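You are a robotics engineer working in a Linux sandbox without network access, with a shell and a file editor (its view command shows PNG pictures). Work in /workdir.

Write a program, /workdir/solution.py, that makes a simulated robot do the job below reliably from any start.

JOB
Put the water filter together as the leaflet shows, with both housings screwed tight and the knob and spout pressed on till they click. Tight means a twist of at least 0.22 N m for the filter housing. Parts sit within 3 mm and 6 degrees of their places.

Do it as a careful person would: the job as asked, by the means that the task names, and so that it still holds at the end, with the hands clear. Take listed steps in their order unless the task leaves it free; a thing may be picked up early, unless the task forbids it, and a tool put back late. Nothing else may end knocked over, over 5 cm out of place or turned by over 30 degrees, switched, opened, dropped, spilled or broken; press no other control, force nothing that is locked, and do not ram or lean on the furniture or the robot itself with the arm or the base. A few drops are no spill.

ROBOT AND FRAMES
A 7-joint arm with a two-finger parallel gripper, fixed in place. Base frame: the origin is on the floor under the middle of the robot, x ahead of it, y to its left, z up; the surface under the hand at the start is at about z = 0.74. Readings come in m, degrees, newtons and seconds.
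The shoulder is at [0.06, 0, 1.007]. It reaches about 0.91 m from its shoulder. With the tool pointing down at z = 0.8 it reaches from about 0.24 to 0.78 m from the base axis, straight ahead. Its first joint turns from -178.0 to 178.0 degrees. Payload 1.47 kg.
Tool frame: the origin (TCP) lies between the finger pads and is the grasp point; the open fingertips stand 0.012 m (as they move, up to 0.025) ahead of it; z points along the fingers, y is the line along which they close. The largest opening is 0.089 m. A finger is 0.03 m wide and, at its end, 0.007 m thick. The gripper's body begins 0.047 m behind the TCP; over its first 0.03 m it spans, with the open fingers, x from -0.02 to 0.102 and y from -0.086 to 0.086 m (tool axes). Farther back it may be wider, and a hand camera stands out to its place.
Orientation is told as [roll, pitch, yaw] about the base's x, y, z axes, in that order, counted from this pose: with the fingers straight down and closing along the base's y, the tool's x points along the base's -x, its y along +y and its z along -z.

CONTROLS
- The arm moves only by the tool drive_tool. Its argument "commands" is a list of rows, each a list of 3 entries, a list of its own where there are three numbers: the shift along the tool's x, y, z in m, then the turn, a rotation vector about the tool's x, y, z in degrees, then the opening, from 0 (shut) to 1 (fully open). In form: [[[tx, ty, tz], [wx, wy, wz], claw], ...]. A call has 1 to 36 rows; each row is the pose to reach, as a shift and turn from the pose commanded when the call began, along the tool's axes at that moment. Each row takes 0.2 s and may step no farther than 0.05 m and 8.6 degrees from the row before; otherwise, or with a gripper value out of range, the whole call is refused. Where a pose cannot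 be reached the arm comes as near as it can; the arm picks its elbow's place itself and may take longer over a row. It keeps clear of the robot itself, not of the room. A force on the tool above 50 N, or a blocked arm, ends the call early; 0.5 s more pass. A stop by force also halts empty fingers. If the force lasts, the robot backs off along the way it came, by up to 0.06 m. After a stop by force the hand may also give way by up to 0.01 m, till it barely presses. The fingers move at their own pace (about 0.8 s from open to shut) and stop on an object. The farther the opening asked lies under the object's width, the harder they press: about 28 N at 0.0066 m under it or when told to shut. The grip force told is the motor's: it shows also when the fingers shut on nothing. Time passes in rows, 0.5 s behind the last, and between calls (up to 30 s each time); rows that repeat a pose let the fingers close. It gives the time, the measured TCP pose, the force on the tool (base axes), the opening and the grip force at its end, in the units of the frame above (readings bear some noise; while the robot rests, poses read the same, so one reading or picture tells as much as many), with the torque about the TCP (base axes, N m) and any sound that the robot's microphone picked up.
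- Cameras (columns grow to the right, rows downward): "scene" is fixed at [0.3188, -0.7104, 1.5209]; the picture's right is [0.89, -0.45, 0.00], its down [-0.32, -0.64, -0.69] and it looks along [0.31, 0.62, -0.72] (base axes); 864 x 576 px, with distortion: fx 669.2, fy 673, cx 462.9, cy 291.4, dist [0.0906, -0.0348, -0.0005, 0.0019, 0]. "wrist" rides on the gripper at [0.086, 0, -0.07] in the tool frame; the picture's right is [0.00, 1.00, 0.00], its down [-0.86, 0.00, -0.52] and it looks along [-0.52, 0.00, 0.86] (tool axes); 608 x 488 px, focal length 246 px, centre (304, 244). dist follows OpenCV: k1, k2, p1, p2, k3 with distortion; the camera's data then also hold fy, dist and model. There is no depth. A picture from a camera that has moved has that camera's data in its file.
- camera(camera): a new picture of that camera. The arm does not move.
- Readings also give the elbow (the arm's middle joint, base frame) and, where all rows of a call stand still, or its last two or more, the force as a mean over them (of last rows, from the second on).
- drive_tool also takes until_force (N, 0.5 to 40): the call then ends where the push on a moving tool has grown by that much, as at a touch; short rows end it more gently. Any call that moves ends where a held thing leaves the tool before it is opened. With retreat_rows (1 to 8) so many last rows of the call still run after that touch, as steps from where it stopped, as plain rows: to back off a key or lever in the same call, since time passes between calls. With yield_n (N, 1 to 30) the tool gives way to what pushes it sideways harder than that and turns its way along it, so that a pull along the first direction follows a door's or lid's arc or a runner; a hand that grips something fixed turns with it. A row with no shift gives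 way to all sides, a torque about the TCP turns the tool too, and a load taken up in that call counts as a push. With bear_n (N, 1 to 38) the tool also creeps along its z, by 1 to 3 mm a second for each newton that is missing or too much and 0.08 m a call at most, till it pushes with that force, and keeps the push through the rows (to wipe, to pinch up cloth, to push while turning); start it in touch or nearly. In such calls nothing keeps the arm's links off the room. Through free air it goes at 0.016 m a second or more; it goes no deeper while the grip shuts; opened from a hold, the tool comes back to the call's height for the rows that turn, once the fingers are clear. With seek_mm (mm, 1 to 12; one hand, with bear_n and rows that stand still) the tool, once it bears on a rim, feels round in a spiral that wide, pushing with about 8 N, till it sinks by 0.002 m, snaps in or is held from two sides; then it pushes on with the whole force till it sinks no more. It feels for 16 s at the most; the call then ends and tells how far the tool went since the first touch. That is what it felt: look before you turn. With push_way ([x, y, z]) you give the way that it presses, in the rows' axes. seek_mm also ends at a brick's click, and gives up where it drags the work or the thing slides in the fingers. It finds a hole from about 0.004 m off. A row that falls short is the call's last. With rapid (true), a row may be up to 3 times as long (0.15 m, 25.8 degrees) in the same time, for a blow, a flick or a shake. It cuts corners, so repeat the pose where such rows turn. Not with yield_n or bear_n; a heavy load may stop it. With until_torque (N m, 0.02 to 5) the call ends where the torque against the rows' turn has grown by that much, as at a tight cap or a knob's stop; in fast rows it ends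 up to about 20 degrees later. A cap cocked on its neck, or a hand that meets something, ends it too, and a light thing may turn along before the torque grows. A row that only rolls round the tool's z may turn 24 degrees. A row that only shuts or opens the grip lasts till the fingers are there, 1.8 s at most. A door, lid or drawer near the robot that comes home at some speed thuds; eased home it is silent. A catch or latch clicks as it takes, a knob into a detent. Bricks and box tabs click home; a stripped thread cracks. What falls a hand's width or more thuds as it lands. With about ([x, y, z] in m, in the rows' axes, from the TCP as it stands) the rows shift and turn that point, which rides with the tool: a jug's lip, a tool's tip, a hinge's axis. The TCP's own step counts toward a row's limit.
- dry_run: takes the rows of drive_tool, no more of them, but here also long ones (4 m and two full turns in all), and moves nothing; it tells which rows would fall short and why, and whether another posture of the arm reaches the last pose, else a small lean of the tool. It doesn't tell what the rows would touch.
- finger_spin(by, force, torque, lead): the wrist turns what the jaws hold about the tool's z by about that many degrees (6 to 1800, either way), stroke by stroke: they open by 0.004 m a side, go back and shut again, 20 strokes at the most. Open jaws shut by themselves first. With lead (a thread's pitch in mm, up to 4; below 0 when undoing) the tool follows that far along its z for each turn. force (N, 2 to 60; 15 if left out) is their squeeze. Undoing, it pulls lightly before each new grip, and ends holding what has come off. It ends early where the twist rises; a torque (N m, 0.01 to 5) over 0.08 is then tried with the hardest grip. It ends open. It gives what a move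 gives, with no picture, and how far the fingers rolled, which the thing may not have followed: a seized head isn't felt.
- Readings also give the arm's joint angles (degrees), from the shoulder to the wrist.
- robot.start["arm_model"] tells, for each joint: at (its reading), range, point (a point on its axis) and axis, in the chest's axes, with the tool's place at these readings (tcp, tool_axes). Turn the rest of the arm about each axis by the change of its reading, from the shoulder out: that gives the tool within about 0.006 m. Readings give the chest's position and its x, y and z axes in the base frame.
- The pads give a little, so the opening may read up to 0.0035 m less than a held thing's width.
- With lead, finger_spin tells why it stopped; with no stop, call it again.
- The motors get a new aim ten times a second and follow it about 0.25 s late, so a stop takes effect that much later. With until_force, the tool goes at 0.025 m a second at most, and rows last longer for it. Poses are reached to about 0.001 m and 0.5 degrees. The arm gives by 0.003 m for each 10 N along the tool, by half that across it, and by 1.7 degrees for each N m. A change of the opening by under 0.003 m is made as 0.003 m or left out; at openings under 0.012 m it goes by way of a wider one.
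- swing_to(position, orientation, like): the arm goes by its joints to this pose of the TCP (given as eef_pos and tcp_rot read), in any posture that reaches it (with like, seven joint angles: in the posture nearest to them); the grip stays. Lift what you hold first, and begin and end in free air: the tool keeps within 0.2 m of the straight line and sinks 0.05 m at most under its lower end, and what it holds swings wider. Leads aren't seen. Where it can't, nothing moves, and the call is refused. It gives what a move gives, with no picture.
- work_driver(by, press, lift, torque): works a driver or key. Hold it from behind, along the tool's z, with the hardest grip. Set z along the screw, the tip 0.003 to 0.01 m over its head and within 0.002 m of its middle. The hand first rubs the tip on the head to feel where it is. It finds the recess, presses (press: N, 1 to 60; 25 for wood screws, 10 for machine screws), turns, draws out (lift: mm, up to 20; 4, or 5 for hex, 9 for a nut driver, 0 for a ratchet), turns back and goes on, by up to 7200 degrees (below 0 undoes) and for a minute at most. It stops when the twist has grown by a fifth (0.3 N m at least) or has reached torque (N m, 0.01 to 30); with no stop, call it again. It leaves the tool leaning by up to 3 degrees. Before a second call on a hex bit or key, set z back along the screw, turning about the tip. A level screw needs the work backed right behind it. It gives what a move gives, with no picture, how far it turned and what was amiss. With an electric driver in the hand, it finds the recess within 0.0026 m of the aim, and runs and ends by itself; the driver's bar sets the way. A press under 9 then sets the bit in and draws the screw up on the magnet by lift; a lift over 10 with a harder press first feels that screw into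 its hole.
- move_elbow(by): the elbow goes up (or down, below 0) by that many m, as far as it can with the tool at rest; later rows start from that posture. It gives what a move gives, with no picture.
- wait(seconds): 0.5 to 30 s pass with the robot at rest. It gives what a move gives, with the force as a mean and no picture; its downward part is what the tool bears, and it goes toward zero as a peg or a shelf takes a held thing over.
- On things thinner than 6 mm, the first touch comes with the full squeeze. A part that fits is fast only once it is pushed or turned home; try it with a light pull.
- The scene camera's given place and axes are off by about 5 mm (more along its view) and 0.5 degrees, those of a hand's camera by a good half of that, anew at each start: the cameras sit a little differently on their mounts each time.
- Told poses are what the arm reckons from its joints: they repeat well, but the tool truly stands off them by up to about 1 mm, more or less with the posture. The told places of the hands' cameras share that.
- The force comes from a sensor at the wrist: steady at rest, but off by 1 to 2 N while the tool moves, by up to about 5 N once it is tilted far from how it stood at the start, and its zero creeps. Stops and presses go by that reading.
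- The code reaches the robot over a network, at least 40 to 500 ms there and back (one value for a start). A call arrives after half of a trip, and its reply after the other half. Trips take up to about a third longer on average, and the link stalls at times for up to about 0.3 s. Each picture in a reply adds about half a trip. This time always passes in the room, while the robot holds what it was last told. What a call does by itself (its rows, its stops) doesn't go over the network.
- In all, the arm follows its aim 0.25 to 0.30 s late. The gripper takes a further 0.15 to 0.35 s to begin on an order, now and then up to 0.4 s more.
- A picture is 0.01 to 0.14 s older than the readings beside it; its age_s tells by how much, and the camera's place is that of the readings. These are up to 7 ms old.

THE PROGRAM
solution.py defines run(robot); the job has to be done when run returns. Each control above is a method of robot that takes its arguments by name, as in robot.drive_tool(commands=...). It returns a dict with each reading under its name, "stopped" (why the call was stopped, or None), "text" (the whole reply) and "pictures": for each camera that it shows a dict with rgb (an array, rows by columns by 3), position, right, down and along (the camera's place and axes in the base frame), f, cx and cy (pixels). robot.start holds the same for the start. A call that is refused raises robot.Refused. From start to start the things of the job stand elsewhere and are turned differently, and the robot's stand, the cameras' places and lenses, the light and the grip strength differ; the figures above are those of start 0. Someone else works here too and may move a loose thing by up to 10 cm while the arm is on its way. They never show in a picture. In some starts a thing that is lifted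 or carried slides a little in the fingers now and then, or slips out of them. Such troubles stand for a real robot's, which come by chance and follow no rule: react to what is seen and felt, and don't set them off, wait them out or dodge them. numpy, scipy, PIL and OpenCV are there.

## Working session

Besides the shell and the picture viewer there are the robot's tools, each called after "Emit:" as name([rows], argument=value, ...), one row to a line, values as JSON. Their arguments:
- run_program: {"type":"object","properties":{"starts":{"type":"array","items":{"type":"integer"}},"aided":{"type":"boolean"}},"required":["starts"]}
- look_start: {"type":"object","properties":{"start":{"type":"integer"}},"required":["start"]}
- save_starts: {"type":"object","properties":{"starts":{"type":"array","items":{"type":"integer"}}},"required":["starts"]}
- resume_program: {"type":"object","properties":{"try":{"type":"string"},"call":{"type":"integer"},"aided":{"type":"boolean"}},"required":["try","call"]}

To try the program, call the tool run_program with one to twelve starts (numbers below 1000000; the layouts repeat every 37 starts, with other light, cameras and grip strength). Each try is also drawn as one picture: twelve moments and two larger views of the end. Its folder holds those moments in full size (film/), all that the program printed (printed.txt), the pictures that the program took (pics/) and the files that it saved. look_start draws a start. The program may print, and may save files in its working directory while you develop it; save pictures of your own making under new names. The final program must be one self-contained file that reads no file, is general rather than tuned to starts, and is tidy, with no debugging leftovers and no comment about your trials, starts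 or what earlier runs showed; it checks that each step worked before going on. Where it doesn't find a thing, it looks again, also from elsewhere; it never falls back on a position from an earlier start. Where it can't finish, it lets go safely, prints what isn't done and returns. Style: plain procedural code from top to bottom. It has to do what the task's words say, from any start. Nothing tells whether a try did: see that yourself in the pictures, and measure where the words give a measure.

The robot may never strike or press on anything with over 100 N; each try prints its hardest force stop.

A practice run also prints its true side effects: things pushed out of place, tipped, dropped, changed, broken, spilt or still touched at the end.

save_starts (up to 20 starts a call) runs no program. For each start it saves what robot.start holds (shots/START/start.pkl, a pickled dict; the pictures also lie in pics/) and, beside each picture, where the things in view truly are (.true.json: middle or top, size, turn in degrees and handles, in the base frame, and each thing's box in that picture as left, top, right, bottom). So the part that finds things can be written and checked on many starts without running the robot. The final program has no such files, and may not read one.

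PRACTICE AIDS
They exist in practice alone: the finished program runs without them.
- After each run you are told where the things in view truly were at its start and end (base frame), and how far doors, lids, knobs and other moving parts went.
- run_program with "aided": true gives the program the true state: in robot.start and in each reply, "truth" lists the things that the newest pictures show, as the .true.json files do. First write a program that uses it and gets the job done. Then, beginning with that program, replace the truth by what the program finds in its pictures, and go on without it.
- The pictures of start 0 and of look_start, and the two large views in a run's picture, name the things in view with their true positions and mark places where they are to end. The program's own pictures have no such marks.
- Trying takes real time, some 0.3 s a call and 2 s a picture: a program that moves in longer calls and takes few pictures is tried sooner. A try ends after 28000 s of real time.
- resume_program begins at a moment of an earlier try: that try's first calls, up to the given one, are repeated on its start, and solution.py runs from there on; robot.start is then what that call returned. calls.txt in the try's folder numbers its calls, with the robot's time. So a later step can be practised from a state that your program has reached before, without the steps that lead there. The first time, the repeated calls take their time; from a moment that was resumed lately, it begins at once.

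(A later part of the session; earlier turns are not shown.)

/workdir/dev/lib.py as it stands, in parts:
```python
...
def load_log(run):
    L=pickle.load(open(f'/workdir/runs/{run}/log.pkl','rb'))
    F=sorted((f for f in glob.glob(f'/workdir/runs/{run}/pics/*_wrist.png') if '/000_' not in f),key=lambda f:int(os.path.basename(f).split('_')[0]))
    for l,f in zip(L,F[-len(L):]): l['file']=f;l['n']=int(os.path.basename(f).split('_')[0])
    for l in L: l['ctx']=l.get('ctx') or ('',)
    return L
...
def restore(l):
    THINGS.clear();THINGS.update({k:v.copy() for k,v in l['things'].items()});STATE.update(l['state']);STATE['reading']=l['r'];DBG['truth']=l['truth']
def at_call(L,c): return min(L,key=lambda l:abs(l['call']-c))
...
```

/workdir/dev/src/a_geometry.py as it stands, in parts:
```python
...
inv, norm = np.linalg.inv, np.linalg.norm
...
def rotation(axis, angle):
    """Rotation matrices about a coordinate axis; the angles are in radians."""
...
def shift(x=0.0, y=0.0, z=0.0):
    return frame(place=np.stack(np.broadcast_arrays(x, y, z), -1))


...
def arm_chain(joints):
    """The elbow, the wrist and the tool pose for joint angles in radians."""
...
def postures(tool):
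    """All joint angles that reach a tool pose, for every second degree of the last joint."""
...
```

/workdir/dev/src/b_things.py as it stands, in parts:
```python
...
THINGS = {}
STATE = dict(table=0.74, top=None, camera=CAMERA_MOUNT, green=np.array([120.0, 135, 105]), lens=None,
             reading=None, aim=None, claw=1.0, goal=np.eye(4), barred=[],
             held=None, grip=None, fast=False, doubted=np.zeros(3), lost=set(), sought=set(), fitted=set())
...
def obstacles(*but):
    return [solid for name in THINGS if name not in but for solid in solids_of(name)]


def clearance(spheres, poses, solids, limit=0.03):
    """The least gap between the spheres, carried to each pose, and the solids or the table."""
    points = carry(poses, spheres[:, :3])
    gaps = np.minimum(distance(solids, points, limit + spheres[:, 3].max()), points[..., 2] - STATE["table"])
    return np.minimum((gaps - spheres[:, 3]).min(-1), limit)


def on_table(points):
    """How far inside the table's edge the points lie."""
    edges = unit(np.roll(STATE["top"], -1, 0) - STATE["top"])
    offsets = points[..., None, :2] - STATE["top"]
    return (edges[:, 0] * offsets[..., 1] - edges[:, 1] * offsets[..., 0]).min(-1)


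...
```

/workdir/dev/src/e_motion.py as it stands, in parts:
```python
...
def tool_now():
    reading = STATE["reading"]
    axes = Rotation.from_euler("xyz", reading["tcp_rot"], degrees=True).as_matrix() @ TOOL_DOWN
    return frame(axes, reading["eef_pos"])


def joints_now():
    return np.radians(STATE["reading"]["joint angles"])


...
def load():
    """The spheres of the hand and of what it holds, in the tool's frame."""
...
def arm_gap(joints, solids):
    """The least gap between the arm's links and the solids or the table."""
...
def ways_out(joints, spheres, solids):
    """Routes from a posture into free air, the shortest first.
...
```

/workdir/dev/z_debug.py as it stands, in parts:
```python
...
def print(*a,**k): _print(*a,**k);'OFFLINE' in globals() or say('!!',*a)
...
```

View /tmp/a.png

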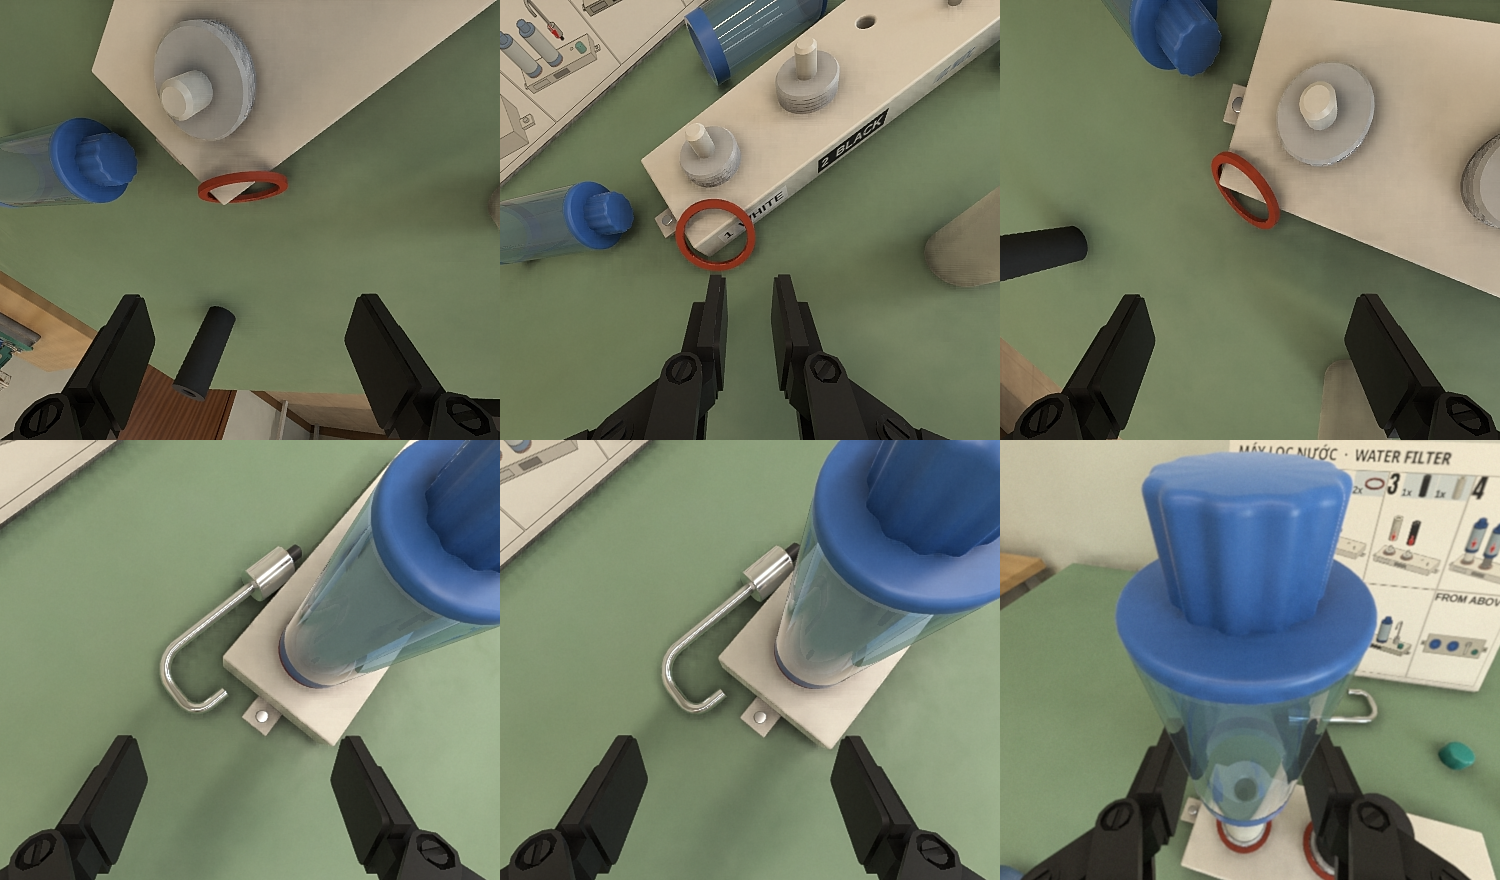

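```bash
cd /workdir && cat > /tmp/t32.py <<'EOF'
exec(open('/workdir/dev/lib.py').read())
def gaps(q):
    e,w,t=arm_chain(q);return f"q {np.round(np.degrees(q))} elbow z {e[2]-0.74:.3f} wrist {np.round(w,3)} z {w[2]-0.74:.3f} gap {arm_gap(q,obstacles()):.3f} table {on_table(w):.2f}"
for run,cs in (('029_start15',(791,798,825)),('029_start22',(778,785,790,796,830)),('028_start11',(651,)),('029_start8',(615,))):
    L=load_log(run)
    for c in cs:
        l=at_call(L,c);restore(l);print(run,l['call'],np.round(tool_now()[:3,3],3),gaps(joints_now()))
print(open('runs/029_start16/calls.txt').read().split('\n')[328:340])
EOF
python3 /tmp/t32.py; for r in runs/019* runs/024* runs/029*; do awk '/place seat=True/{s=1;n=0} /plan /{p=$3" "$4} /drive_tool stopped/{n++} /lowered/{if(s&&n>1)printf "%s:%d(%s) ", p,n,FILENAME; s=0}' $r/trace.txt; done | sed 's/runs.//g; s/.trace.txt//g; s/seat=True//g'; echo; grep -h -B1 "is_at.* -\?[0-9.]*$" runs/019*/trace.txt runs/024*/trace.txt runs/029*/trace.txt | grep -v "^--" | paste - - | awk '/spout/{y=0; for(i=1;i<=NF;i++) if($i=="yaw") y=$(i+1); printf "%s/%s ", y, $NF}'
```

```text
029_start15 791 [ 0.6   -0.016  0.829] q [-76.  85.  58. 143. -28. -55. -69.] elbow z 0.265 wrist [ 0.342 -0.011  0.845] z 0.105 gap 0.033 table 0.09
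029_start15 798 [ 0.6   -0.015  0.872] q [-76.  77.  63. 147. -22. -55. -66.] elbow z 0.309 wrist [ 0.342 -0.012  0.882] z 0.142 gap 0.050 table 0.09
029_start15 825 [ 0.6   -0.004  0.83 ] q [ 67.  79. -54. 142.  28. -62.  60.] elbow z 0.295 wrist [ 0.342 -0.004  0.835] z 0.095 gap 0.023 table 0.09
029_start22 778 [0.557 0.126 0.823] q [-78.  91.  59. 146. -36. -26. -75.] elbow z 0.233 wrist [0.331 0.004 0.847] z 0.107 gap 0.036 table 0.13
029_start22 785 [0.557 0.127 0.849] q [-79.  88.  62. 148. -35. -27. -72.] elbow z 0.253 wrist [0.331 0.003 0.867] z 0.127 gap 0.050 table 0.13
029_start22 790 [0.552 0.135 0.823] q [-45.  87.  58. 145. -17. -85. -70.] elbow z 0.252 wrist [0.294 0.14  0.841] z 0.101 gap 0.030 table 0.09
029_start22 796 [0.551 0.136 0.822] q [-45.  87.  56. 144. -19. -86. -69.] elbow z 0.251 wrist [0.293 0.139 0.835] z 0.095 gap 0.024 table 0.09
029_start22 823 [0.576 0.12  0.824] q [ -31.   57.   25.   88.   47.   87. -138.] elbow z 0.388 wrist [ 0.588 -0.119  0.921] z 0.181 gap 0.050 table 0.32
028_start11 651 [ 0.552 -0.165  0.825] q [  29.   54.  -63.  144.  148.  104. -140.] elbow z 0.419 wrist [ 0.314 -0.179  0.925] z 0.185 gap 0.050 table 0.11
029_start8 615 [0.608 0.015 0.867] q [ -40.   57.   22.   86.   58.   95. -137.] elbow z 0.388 wrist [ 0.557 -0.231  0.923] z 0.183 gap 0.050 table 0.35
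['329 436.5 s drive_tool', '330 441.1 s drive_tool', '331 445.9 s drive_tool', '332 447.2 s drive_tool', '333 449.2 s drive_tool', '334 450.7 s drive_tool', '335 469.5 s wait', '336 470.4 s drive_tool', '337 491.0 s wait', '338 491.9 s drive_tool', '339 513.1 s wait', '340 514.0 s drive_tool']
knob :4(019_start0) knob :5(019_start18) spout :5(019_start2) knob :5(024_start11) spout :30(024_start13) spout :10(024_start13) white cartridge:3(024_start7) knob :2(024_start7) black cartridge:3(029_start14) knob :29(029_start14) black cartridge:29(029_start15) black cartridge:5(029_start15) spout :3(029_start15) knob :2(029_start17) spout :3(029_start17) knob :4(029_start22) spout :3(029_start22) spout :6(029_start23) black cartridge:4(029_start8) 
-115.0/-32.0 -90.0/-2.3 -90.0/-0.4 -90.0/0.8 -100.0/-12.7 -91.0/-0.8 -91.0/-0.5 -104.0/-13.4 -124.0/-33.9 -90.0/-1.0 -90.0/-0.3 -122.0/-32.0 -90.0/-0.7 -90.0/-0.2 -107.0/-16.8 -90.0/1.0 -90.0/2.6 -106.0/-15.4 -90.0/-0.4 -90.0/-0.0 -109.0/-17.5 -90.0/-1.1 -90.0/0.9 -92.0/-1.0 -92.0/-1.3 -104.0/-14.4 -90.0/-0.3 -90.0/0.5 -125.0/-32.1 -90.0/-0.8 -91.0/-0.2 -123.0/-32.9 -90.0/-0.7 -90.0/0.7 -120.0/-29.1 -90.0/-0.9 -89.0/-0.4 -108.0/-15.5 -90.0/-0.6 -90.0/0.1 -107.0/-15.9 -90.0/0.5 -90.0/-0.0 -121.0/-31.2 -90.0/-0.1 -91.0/-0.5 60.0/104.8 -45.0/-0.4 -45.0/-0.1 -94.0/-3.2 -94.0/-1.4 
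```

View /workdir/runs/029_start16/film.png

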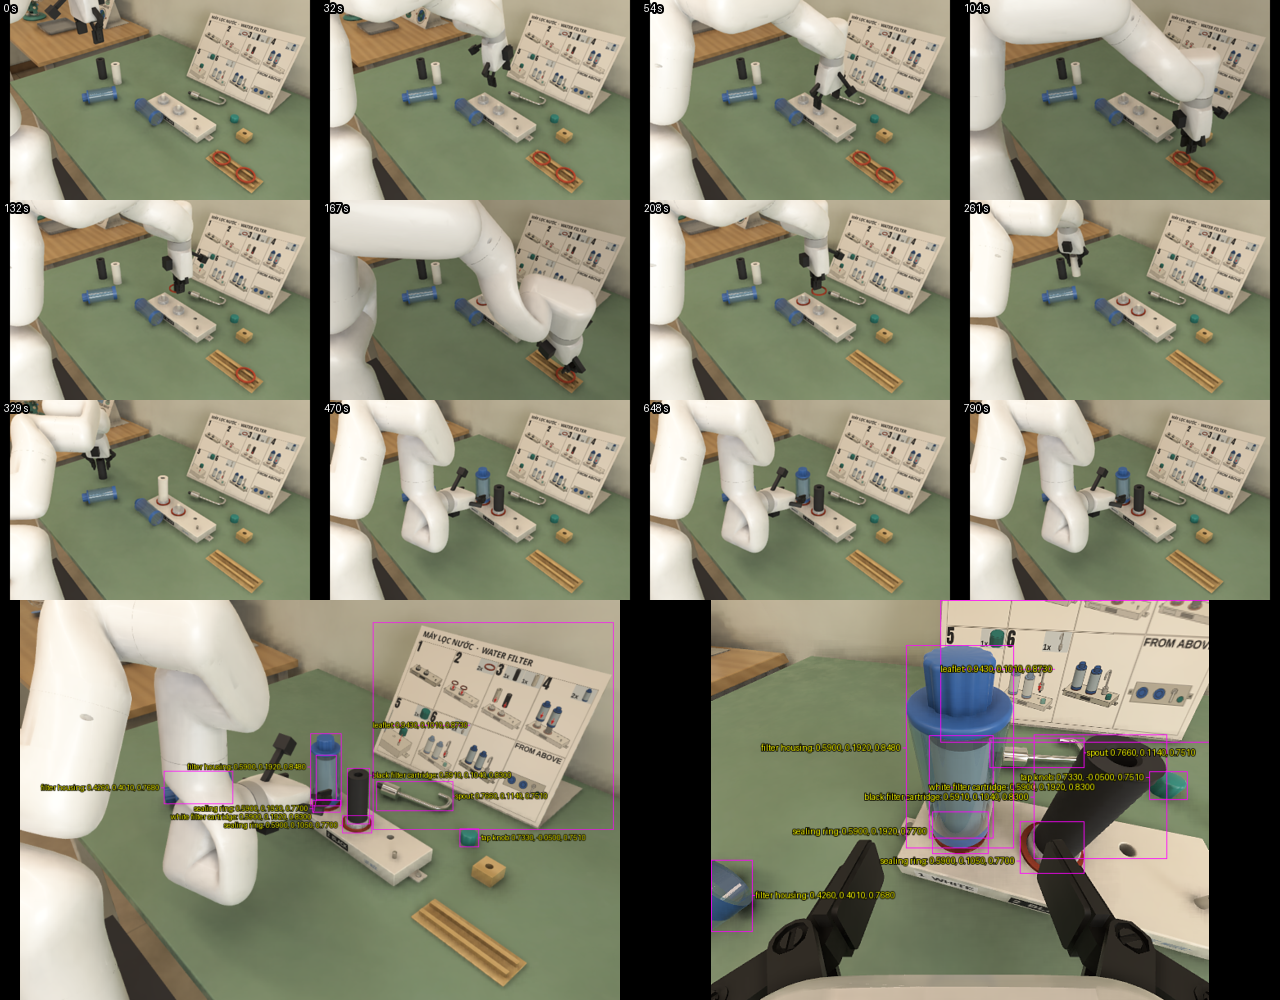

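```bash
cd /workdir && cat > /tmp/t33.py <<'EOF'
exec(open('/workdir/dev/lib.py').read())
def ax6(q):
    A=rotation(Z,q[0])@rotation(Y,q[1])@rotation(Z,q[2])@rotation(Y,q[3])@rotation(Z,q[4]);return A[:,1]
for run,cs in (('029_start15',(791,825)),('029_start22',(778,790,796)),('029_start16',(327,))):
    L=load_log(run)
    for c in cs:
        l=at_call(L,c);restore(l);q=joints_now();print(run,l['call'],np.round(np.degrees(q)),np.round(ax6(q),2),round(arm_chain(q)[1][2]-0.74,3))
n,h=STATE['held'];T=shift(z=-0.127)@tool_now();THINGS[n]=T@h;STATE['held']=None
for P in [shift(z=-0.127*s)@tool_now() for s in np.linspace(0,1,8)]+[T@shift(z=-0.06*s) for s in (0.3,0.6,1)]:
    o=postures(P);q=o[np.argmin(norm(o-q,axis=1))]
print(np.round(np.degrees(q)),arm_chain(q)[1],ax6(q))
STATE['reading']=dict(STATE['reading'],width=0.0889,**{'joint angles':np.degrees(q)})
sp,so=load(),obstacles();print('gap',clearance(sp,P,so),arm_gap(q,so))
W=ways_out(q,sp,so);print([len(w) for w in W])
for w in W: print(np.round(np.degrees(w[-1])))
EOF
python3 /tmp/t33.py
```

```text
029_start15 791 [-76.  85.  58. 143. -28. -55. -69.] [0.06 0.38 0.92] 0.105
029_start15 825 [ 67.  79. -54. 142.  28. -62.  60.] [-0.02  0.51 -0.86] 0.095
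029_start22 778 [-78.  91.  59. 146. -36. -26. -75.] [-0.06  0.3   0.95] 0.107
029_start22 790 [-45.  87.  58. 145. -17. -85. -70.] [0.07 0.37 0.93] 0.101
029_start22 796 [-45.  87.  56. 144. -19. -86. -69.] [0.05 0.38 0.92] 0.095
029_start16 327 [ 27.  16.  -1. 149.  12. -56.  -3.] [-0.24  0.97  0.05] 0.22
[ 18.  39.   9. 152.  12. -81.  -4.] [0.2689 0.1139 0.8535] [-0.2307  0.971   0.0626]
gap 0.028899749740958214 0.04067753866402664
[1]
[ 18.  39.   9. 152.  12. -81.  -4.]
```

```bash
cd /workdir && wc -l dev/src/* && cat dev/src/a_*.py dev/src/b_*.py
```

```text
  165 dev/src/a_geometry.py
  182 dev/src/b_things.py
  224 dev/src/c_vision.py
  133 dev/src/d_fit.py
  285 dev/src/e_motion.py
  135 dev/src/f_survey.py
  166 dev/src/g_plan.py
  162 dev/src/h_handle.py
  224 dev/src/i_job.py
 1676 total
"""Assembles the water filter: rings, cartridges, housings, knob and spout, in the leaflet's order.

Every thing is found with the wrist camera, every move is checked against a model of the table,
and every step is confirmed by a picture, a force or a sound before the next one begins.
Lengths are in metres and poses are 4 x 4 matrices in the base frame, unless said otherwise.
"""
import warnings

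import cv2
import numpy as np
from scipy.ndimage import map_coordinates
from scipy.spatial.transform import Rotation

warnings.filterwarnings("ignore", message="Gimbal lock")
inv, norm = np.linalg.inv, np.linalg.norm
X, Y, Z = 0, 1, 2
MM = 0.001
UP = np.array([0.0, 0.0, 1.0])
RANDOM = np.random.default_rng(0)


# ---------------------------------------------------------------- poses

def rotation(axis, angle):
    """Rotation matrices about a coordinate axis; the angles are in radians."""
    angle = np.asarray(angle, float)
    i, j = (axis + 1) % 3, (axis + 2) % 3
    matrix = np.zeros(angle.shape + (3, 3))
    matrix[..., axis, axis] = 1
    matrix[..., i, i] = matrix[..., j, j] = np.cos(angle)
    matrix[..., j, i] = np.sin(angle)
    matrix[..., i, j] = -matrix[..., j, i]
    return matrix


def frame(axes=np.eye(3), place=(0, 0, 0)):
    axes, place = np.asarray(axes, float), np.asarray(place, float)
    pose = np.zeros(np.broadcast_shapes(axes.shape[:-2], place.shape[:-1]) + (4, 4))
    pose[..., :3, :3], pose[..., :3, 3], pose[..., 3, 3] = axes, place, 1
    return pose


def shift(x=0.0, y=0.0, z=0.0):
    return frame(place=np.stack(np.broadcast_arrays(x, y, z), -1))


def turn(axis, degrees):
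    return frame(rotation(axis, np.radians(degrees)))


def nudge(step, pivot):
    """The motion that shifts by step[:3] and turns by the rotation vector step[3:] about pivot."""
    step = np.asarray(step, float)
    axes = Rotation.from_rotvec(step[..., 3:]).as_matrix()
    return frame(axes, pivot + step[..., :3] - axes @ pivot)


def difference(pose, other, pivot):
    """The step for which nudge(step, pivot) takes other to pose."""
    motion = pose @ inv(other)
    return np.r_[carry(motion, pivot) - pivot, Rotation.from_matrix(motion[:3, :3]).as_rotvec()]


def carry(pose, points):
    """Points, given in the frame of a pose or of each of many poses, in the outer frame."""
    moved = np.asarray(points, float) @ np.swapaxes(pose[..., :3, :3], -1, -2)
    return moved + (pose[..., :3, 3] if np.ndim(points) == 1 else pose[..., None, :3, 3])


def gap_between(pose, other, point=np.zeros(3)):
    """How far apart two poses are, as the shift of a point of theirs in mm and the turn in degrees."""
    step = difference(pose, other, carry(other, point))
    return norm(step[:3]) / MM, np.degrees(norm(step[3:]))


def unit(vector):
    return vector / (norm(vector, axis=-1, keepdims=True) + 1e-12)


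def angle_between(a, b):
    return np.degrees(np.arccos(np.clip(np.sum(unit(a) * unit(b), -1), -1, 1)))


def heading(vector):
    return np.degrees(np.arctan2(vector[..., 1], vector[..., 0]))


def wrap(degrees):
    return (degrees + 180) % 360 - 180


def along(direction, place=(0, 0, 0)):
    """A pose whose z lies along direction and whose x is level."""
    z = unit(np.asarray(direction, float))
    x = unit(np.cross(UP, z)) if abs(z[2]) < 0.9999 else np.array([1.0, 0, 0])
    return frame(np.c_[x, np.cross(z, x), z], place)


# ---------------------------------------------------------------- the arm

SHOULDER = np.array([0.06, 0.0, 1.007])
UPPER_ARM = np.array([0.0525, 0.0, 0.293])
FOREARM = np.array([-0.0775, 0.0, 0.3425])
WRIST_TO_TOOL = np.array([-0.076, 0.0, 0.2468])
JOINT_RANGE = np.radians([[-110, 110], [-45, 110], [-92, 92], [3, 160], [-169, 169], [-89, 172], [-169, 169]])
STRETCH = 0.647
JOINT_STIFFNESS = np.array([1500, 1500, 1000, 1000, 1000, 800, 800.0])
TOOL_DOWN = np.diag([-1.0, 1.0, -1.0])


def arm_chain(joints):
    """The elbow, the wrist and the tool pose for joint angles in radians."""
    q = np.moveaxis(joints, -1, 0)
    axes = rotation(Z, q[0]) @ rotation(Y, q[1]) @ rotation(Z, q[2])
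    elbow = SHOULDER + axes @ UPPER_ARM
    axes = axes @ rotation(Y, q[3])
    wrist = elbow + axes @ FOREARM
    axes = axes @ rotation(Z, q[4]) @ rotation(Y, q[5])
    return elbow, wrist, frame(axes @ rotation(Z, q[6] + np.pi), wrist + axes @ WRIST_TO_TOOL)


def spare_reach(tool):
    """How much farther the arm could stretch with the tool at these poses."""
    out = tool[..., :3, 3] - WRIST_TO_TOOL[2] * tool[..., :3, 2] - SHOULDER
    lengthwise = np.sum(out * tool[..., :3, 2], -1)
    across = np.sqrt(np.maximum(np.sum(out * out, -1) - lengthwise ** 2, 0))
    return STRETCH - np.hypot(lengthwise, across + WRIST_TO_TOOL[0])


def postures(tool):
    """All joint angles that reach a tool pose, for every second degree of the last joint."""
    q7 = np.radians(np.arange(-168, 169, 2.0))
    hand = tool[:3, :3] @ rotation(Z, -q7 - np.pi)
    wrist = tool[:3, 3] - hand @ WRIST_TO_TOOL - SHOULDER
    reach, a, b = norm(wrist, axis=-1), norm(UPPER_ARM), norm(FOREARM)
    q4 = np.arccos(np.clip((reach ** 2 - a * a - b * b) / (2 * a * b), -1, 1))
    q4 += np.arctan2(UPPER_ARM[0], UPPER_ARM[2]) - np.arctan2(FOREARM[0], FOREARM[2])
    in_forearm = rotation(Y, -q4) @ UPPER_ARM + FOREARM
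    in_hand = np.einsum("nji,nj->ni", hand, wrist)
    sine = -in_hand[:, 1] / in_forearm[:, 0]
    possible = (reach < STRETCH) & (np.abs(sine) < 1)
    first = np.arcsin(np.clip(sine, -1, 1))
    found = []
    for q5 in (first, np.pi - first):
        q6 = np.arctan2(in_forearm[:, 0] * np.cos(q5), in_forearm[:, 2]) - np.arctan2(in_hand[:, 0], in_hand[:, 2])
        upper = hand @ rotation(Y, -q6) @ rotation(Z, -q5) @ rotation(Y, -q4)
        q1, q3 = np.arctan2(upper[:, 1, 2], upper[:, 0, 2]), np.arctan2(upper[:, 2, 1], -upper[:, 2, 0])
        q2 = np.arccos(np.clip(upper[:, 2, 2], -1, 1))
        for shoulder in ((q1, q2, q3), (q1 + np.pi, -q2, q3 + np.pi)):
            q = (np.stack(shoulder + (q4, q5, q6, q7), -1) + np.pi) % (2 * np.pi) - np.pi
            found.append(q[possible & ((q > JOINT_RANGE[:, 0]) & (q < JOINT_RANGE[:, 1])).all(1)])
    return np.concatenate(found)


def compliance(joints):
    """How far the tool gives way (shift, turn) under a force and a torque at the TCP."""
    tool = arm_chain(joints)[2]
    moved = arm_chain(joints + 1e-6 * np.eye(7))[2]
    jacobian = np.array([difference(pose, tool, tool[:3, 3]) for pose in moved]).T / 1e-6
    give = jacobian @ np.diag(1 / JOINT_STIFFNESS) @ jacobian.T
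    give[:3, :3] += tool[:3, :3] @ np.diag([0.15 * MM, 0.15 * MM, 0.3 * MM]) @ tool[:3, :3].T
    give[3:, 3:] += 0.02 * np.eye(3)
    return give


# ---------------------------------------------------------------- shapes (given in mm)

def box(middle, size, colour, tip=np.eye(4)):
    return dict(pose=shift(*np.multiply(middle, MM)) @ tip, half=np.multiply(size, MM / 2), bore=None, colour=colour)


def rod(start, end, radius, colour, bore=0.0):
    start, end = np.multiply(start, MM), np.multiply(end, MM)
    half = np.array([radius * MM, radius * MM, norm(end - start) / 2])
    return dict(pose=along(end - start, (start + end) / 2), half=half, bore=bore * MM, colour=colour)


def post(x, y, low, high, radius, colour, bore=0.0):
    return rod((x, y, low), (x, y, high), radius, colour, bore)


OUTER_BOSS, INNER_BOSS, SPOUT_HOLE, STEM = (0, 92), (0, 4), (18, -66), (-18, -110)
BASE_TOP = 28
HOOK = [(0, 0, 50), (0, 0, 127), (3.2, 0, 139), (12, 0, 147.7), (24, 0, 150.9),
        (37.5, 0, 150.9), (44.5, 0, 149), (49.6, 0, 144), (51.5, 0, 137), (51.5, 0, 120)]
SHAPES = {
    "base": [box((0, 0, 13.65), (99.3, 279.1, 27.3), "white"),
             post(*OUTER_BOSS, 28, 40.5, 22, "white"), post(*OUTER_BOSS, 40.5, 62, 7, "white"),
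             post(*INNER_BOSS, 28, 40.5, 22, "white"), post(*INNER_BOSS, 40.5, 62, 7, "white"),
             post(*SPOUT_HOLE, 27.3, 27.6, 6.6, "hole"), post(*STEM, 28, 42, 3, "metal"),
             box((0, 0, 2), (24, 320, 4), None)],
    "leaflet": [box((75, 0, 129), (297, 420, 3), "paper", turn(Y, -60)), box((95, 0, 2), (185, 420, 4), None)],
    "rack": [box((0, 0, 1.5), (59, 170, 3), "wood"),
             box((13, 0, 7.5), (7.5, 130, 9), "wood"), box((-13, 0, 7.5), (7.5, 130, 9), "wood")],
    "block": [box((0, 0, 12), (40, 40, 24), "wood")],
    "ring": [post(0, 0, 0, 4, 28, "red", bore=22.35)],
    "white cartridge": [post(0, 0, 0, 95, 19, "white", bore=7.5)],
    "black cartridge": [post(0, 0, 0, 95, 19, "black", bore=7.5)],
    "housing": [post(0, 0, 0, 14, 28, "deep blue", bore=22.5), post(0, 0, 14, 110, 27, "blue", bore=22.5),
                post(0, 0, 110, 114, 28, "deep blue"), post(0, 0, 114, 134, 16.2, "deep blue")],
    "knob": [post(0, 0, 0, 20, 14.9, "teal")],
    "spout": [post(0, 0, 0, 15.5, 5.8, "black"), post(0, 0, 15.5, 50, 13.3, "metal")]
             + [rod(a, b, 4.2, "metal") for a, b in zip(HOOK, HOOK[1:])],
}
CAMERA_MOUNT = frame(np.c_[[0, 1, 0], [-0.8557, 0, -0.5174], [-0.5174, 0, 0.8557]], (0.086, 0, -0.07))
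FULL_OPENING = 0.0889
BACK_OF_HAND = [box((0, 0, -113), (72, 100, 74), None), box((-45, 0, -95), (26, 34, 36), None),
                box((93, 0, -80), (32, 28, 32), None), rod((37, 0, -118), (88, 0, -85), 8, None),
                post(0, 0, -200, -150, 42, None), box((0, 0, -170), (36, 130, 36), None)]


def fingertip(opening):
    """How far the fingertips stand ahead of the TCP."""
    return 0.012 + 0.055 * (np.sqrt(1 - ((opening / 2 - 0.009) / 0.055) ** 2) - 0.7644)


def hand_shape(opening):
    inner, tip = opening / MM / 2, fingertip(opening) / MM
    swung = np.arcsin((FULL_OPENING / MM / 2 - 9) / 55) - np.arcsin((inner - 9) / 55)
    knuckle = np.array([0, 35, -91]) + rotation(X, swung) @ [0, 42, 23]
    solids = [box((0, 0, -62), (50, 96, 30), None)]
    for side in (1, -1):
        solids += [box((0, side * (inner + 3.5), tip - 20), (30, 7, 40), None),
                   box((0, side * (inner + 9.5), tip - 24), (16, 6.5, 34), None),
                   box((0, side * (inner + 11), tip - 47), (27, 19, 15), None),
                   rod((0, side * (inner + 16), tip - 50), knuckle * [1, side, 1], 10, None),
                   rod((0, side * 35, -91), knuckle * [1, side, 1], 10, None),
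                   rod((0, side * (inner + 9), tip - 50), (0, side * 20, -62), 11, None)]
    return solids


def place(solids, pose):
    return [dict(solid, pose=pose @ solid["pose"]) for solid in solids]


def balls(solids, grain, spacing):
    """Spheres that line the solids from within, as rows of x, y, z and radius."""
    rows = []
    for solid in solids:
        half, bore = solid["half"], solid["bore"]
        radius = min(half.min(), grain, (half[0] - bore) / 2 if bore else 1)
        pitch = max(2 * radius, spacing)
        steps = [np.linspace(radius - h, h - radius, int(np.ceil(2 * (h - radius) / pitch - 1e-6)) + 1) for h in half]
        if bore is None:
            points = np.stack(np.meshgrid(*steps), -1).reshape(-1, 3)
        else:
            count = max(int(np.ceil(2 * np.pi * (half[0] - radius) / pitch)), 1)
            circle = rotation(Z, np.arange(count) * 2 * np.pi / count) @ [half[0] - radius, 0, 0]
            points = (circle[:, None] + steps[2][:, None] * UP).reshape(-1, 3)
        rows.append(np.c_[carry(solid["pose"], points), np.full(len(points), radius)])
    return np.vstack(rows)


def hand_balls(opening):
    corners = [(x, side * (opening / 2 + y), fingertip(opening), 0)
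               for x in (-0.015, 0.015) for y in (0, 0.007) for side in (1, -1)]
    return np.vstack([balls(hand_shape(opening) + BACK_OF_HAND, 0.018, 0.011), corners])


def distance(solids, points, limit=0.06):
    """The signed distance from each point to the nearest solid, at most limit."""
    flat = np.asarray(points, np.float32).reshape(-1, 3)
    nearest = np.full(len(flat), limit, np.float32)
    x, y, z = np.ascontiguousarray(flat.T)
    for solid in solids:
        axes, middle, half = solid["pose"][:3, :3], solid["pose"][:3, 3], solid["half"]
        low, high = middle - np.abs(axes) @ half - limit, middle + np.abs(axes) @ half + limit
        near = np.flatnonzero((z < high[2]) & (x > low[0]) & (x < high[0]) & (y > low[1]) & (y < high[1]))
        if len(near):
            a, b, c = np.abs(axes.T @ (flat[near] - middle).T)
            if solid["bore"] is None:
                gaps = np.array([a - half[0], b - half[1], c - half[2]])
            else:
                radial = np.hypot(a, b)
                gaps = np.array([np.maximum(radial - half[0], (solid["bore"] or -1) - radial), c - half[2]])
            signed = norm(np.maximum(gaps, 0), axis=0) + np.minimum(gaps.max(0), 0)
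            nearest[near] = np.minimum(nearest[near], signed)
    return nearest.reshape(np.shape(points)[:-1])


# ---------------------------------------------------------------- what is known of the table

KIND = {"leaflet": "leaflet", "base": "base", "rack": "rack", "block": "block",
        "first housing": "housing", "second housing": "housing", "knob": "knob",
        "first ring": "ring", "second ring": "ring", "black cartridge": "black cartridge",
        "white cartridge": "white cartridge", "spout": "spout"}
BALLS = {kind: balls([s for s in solids if s["colour"]], 0.015, 0.009) for kind, solids in SHAPES.items()}
MIDDLE = {kind: (b[:, :3].min(0) + b[:, :3].max(0)) / 2 for kind, b in BALLS.items()}
THINGS = {}
STATE = dict(table=0.74, top=None, camera=CAMERA_MOUNT, green=np.array([120.0, 135, 105]), lens=None,
             reading=None, aim=None, claw=1.0, goal=np.eye(4), barred=[],
             held=None, grip=None, fast=False, doubted=np.zeros(3), lost=set(), sought=set(), fitted=set())


def seat_pose(spot, height):
    """A pose on the base, in mm from its top; a spout's hook points to the base's front there."""
    return THINGS["base"] @ shift(*np.multiply(spot + (BASE_TOP + height,), MM)) @ turn(Z, 180)


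def middle_of(name):
    return carry(THINGS[name], MIDDLE[KIND[name]])


def points_of(name):
    return carry(THINGS[name], BALLS[KIND[name]][:, :3])


def solids_of(name):
    return place(SHAPES[KIND[name]], THINGS[name])


def obstacles(*but):
    return [solid for name in THINGS if name not in but for solid in solids_of(name)]


def clearance(spheres, poses, solids, limit=0.03):
    """The least gap between the spheres, carried to each pose, and the solids or the table."""
    points = carry(poses, spheres[:, :3])
    gaps = np.minimum(distance(solids, points, limit + spheres[:, 3].max()), points[..., 2] - STATE["table"])
    return np.minimum((gaps - spheres[:, 3]).min(-1), limit)


def on_table(points):
    """How far inside the table's edge the points lie."""
    edges = unit(np.roll(STATE["top"], -1, 0) - STATE["top"])
    offsets = points[..., None, :2] - STATE["top"]
    return (edges[:, 0] * offsets[..., 1] - edges[:, 1] * offsets[..., 0]).min(-1)


def end_over_end(kind):
    return nudge([0, 0, 0, np.pi, 0, 0], MIDDLE[kind])


def rest_poses(kind):
    """The ways a thing can rest on a level top, with its middle over the origin."""
    tips = [np.eye(4)]
    if kind in ("white cartridge", "black cartridge", "housing", "knob"):
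        tips.append(turn(X, 90))
    if kind == "spout":
        tips = [turn(X, 93.6), turn(X, 93.6) @ turn(Z, 180)]
    poses, spheres = [], balls([solid for solid in SHAPES[kind] if solid["colour"]], 0.002, 0.005)
    for tip in tips:
        x, y, _ = carry(tip, MIDDLE[kind])
        poses.append(shift(-x, -y, (spheres[:, 3] - carry(tip, spheres[:, :3])[:, 2]).max()) @ tip)
    return poses
```

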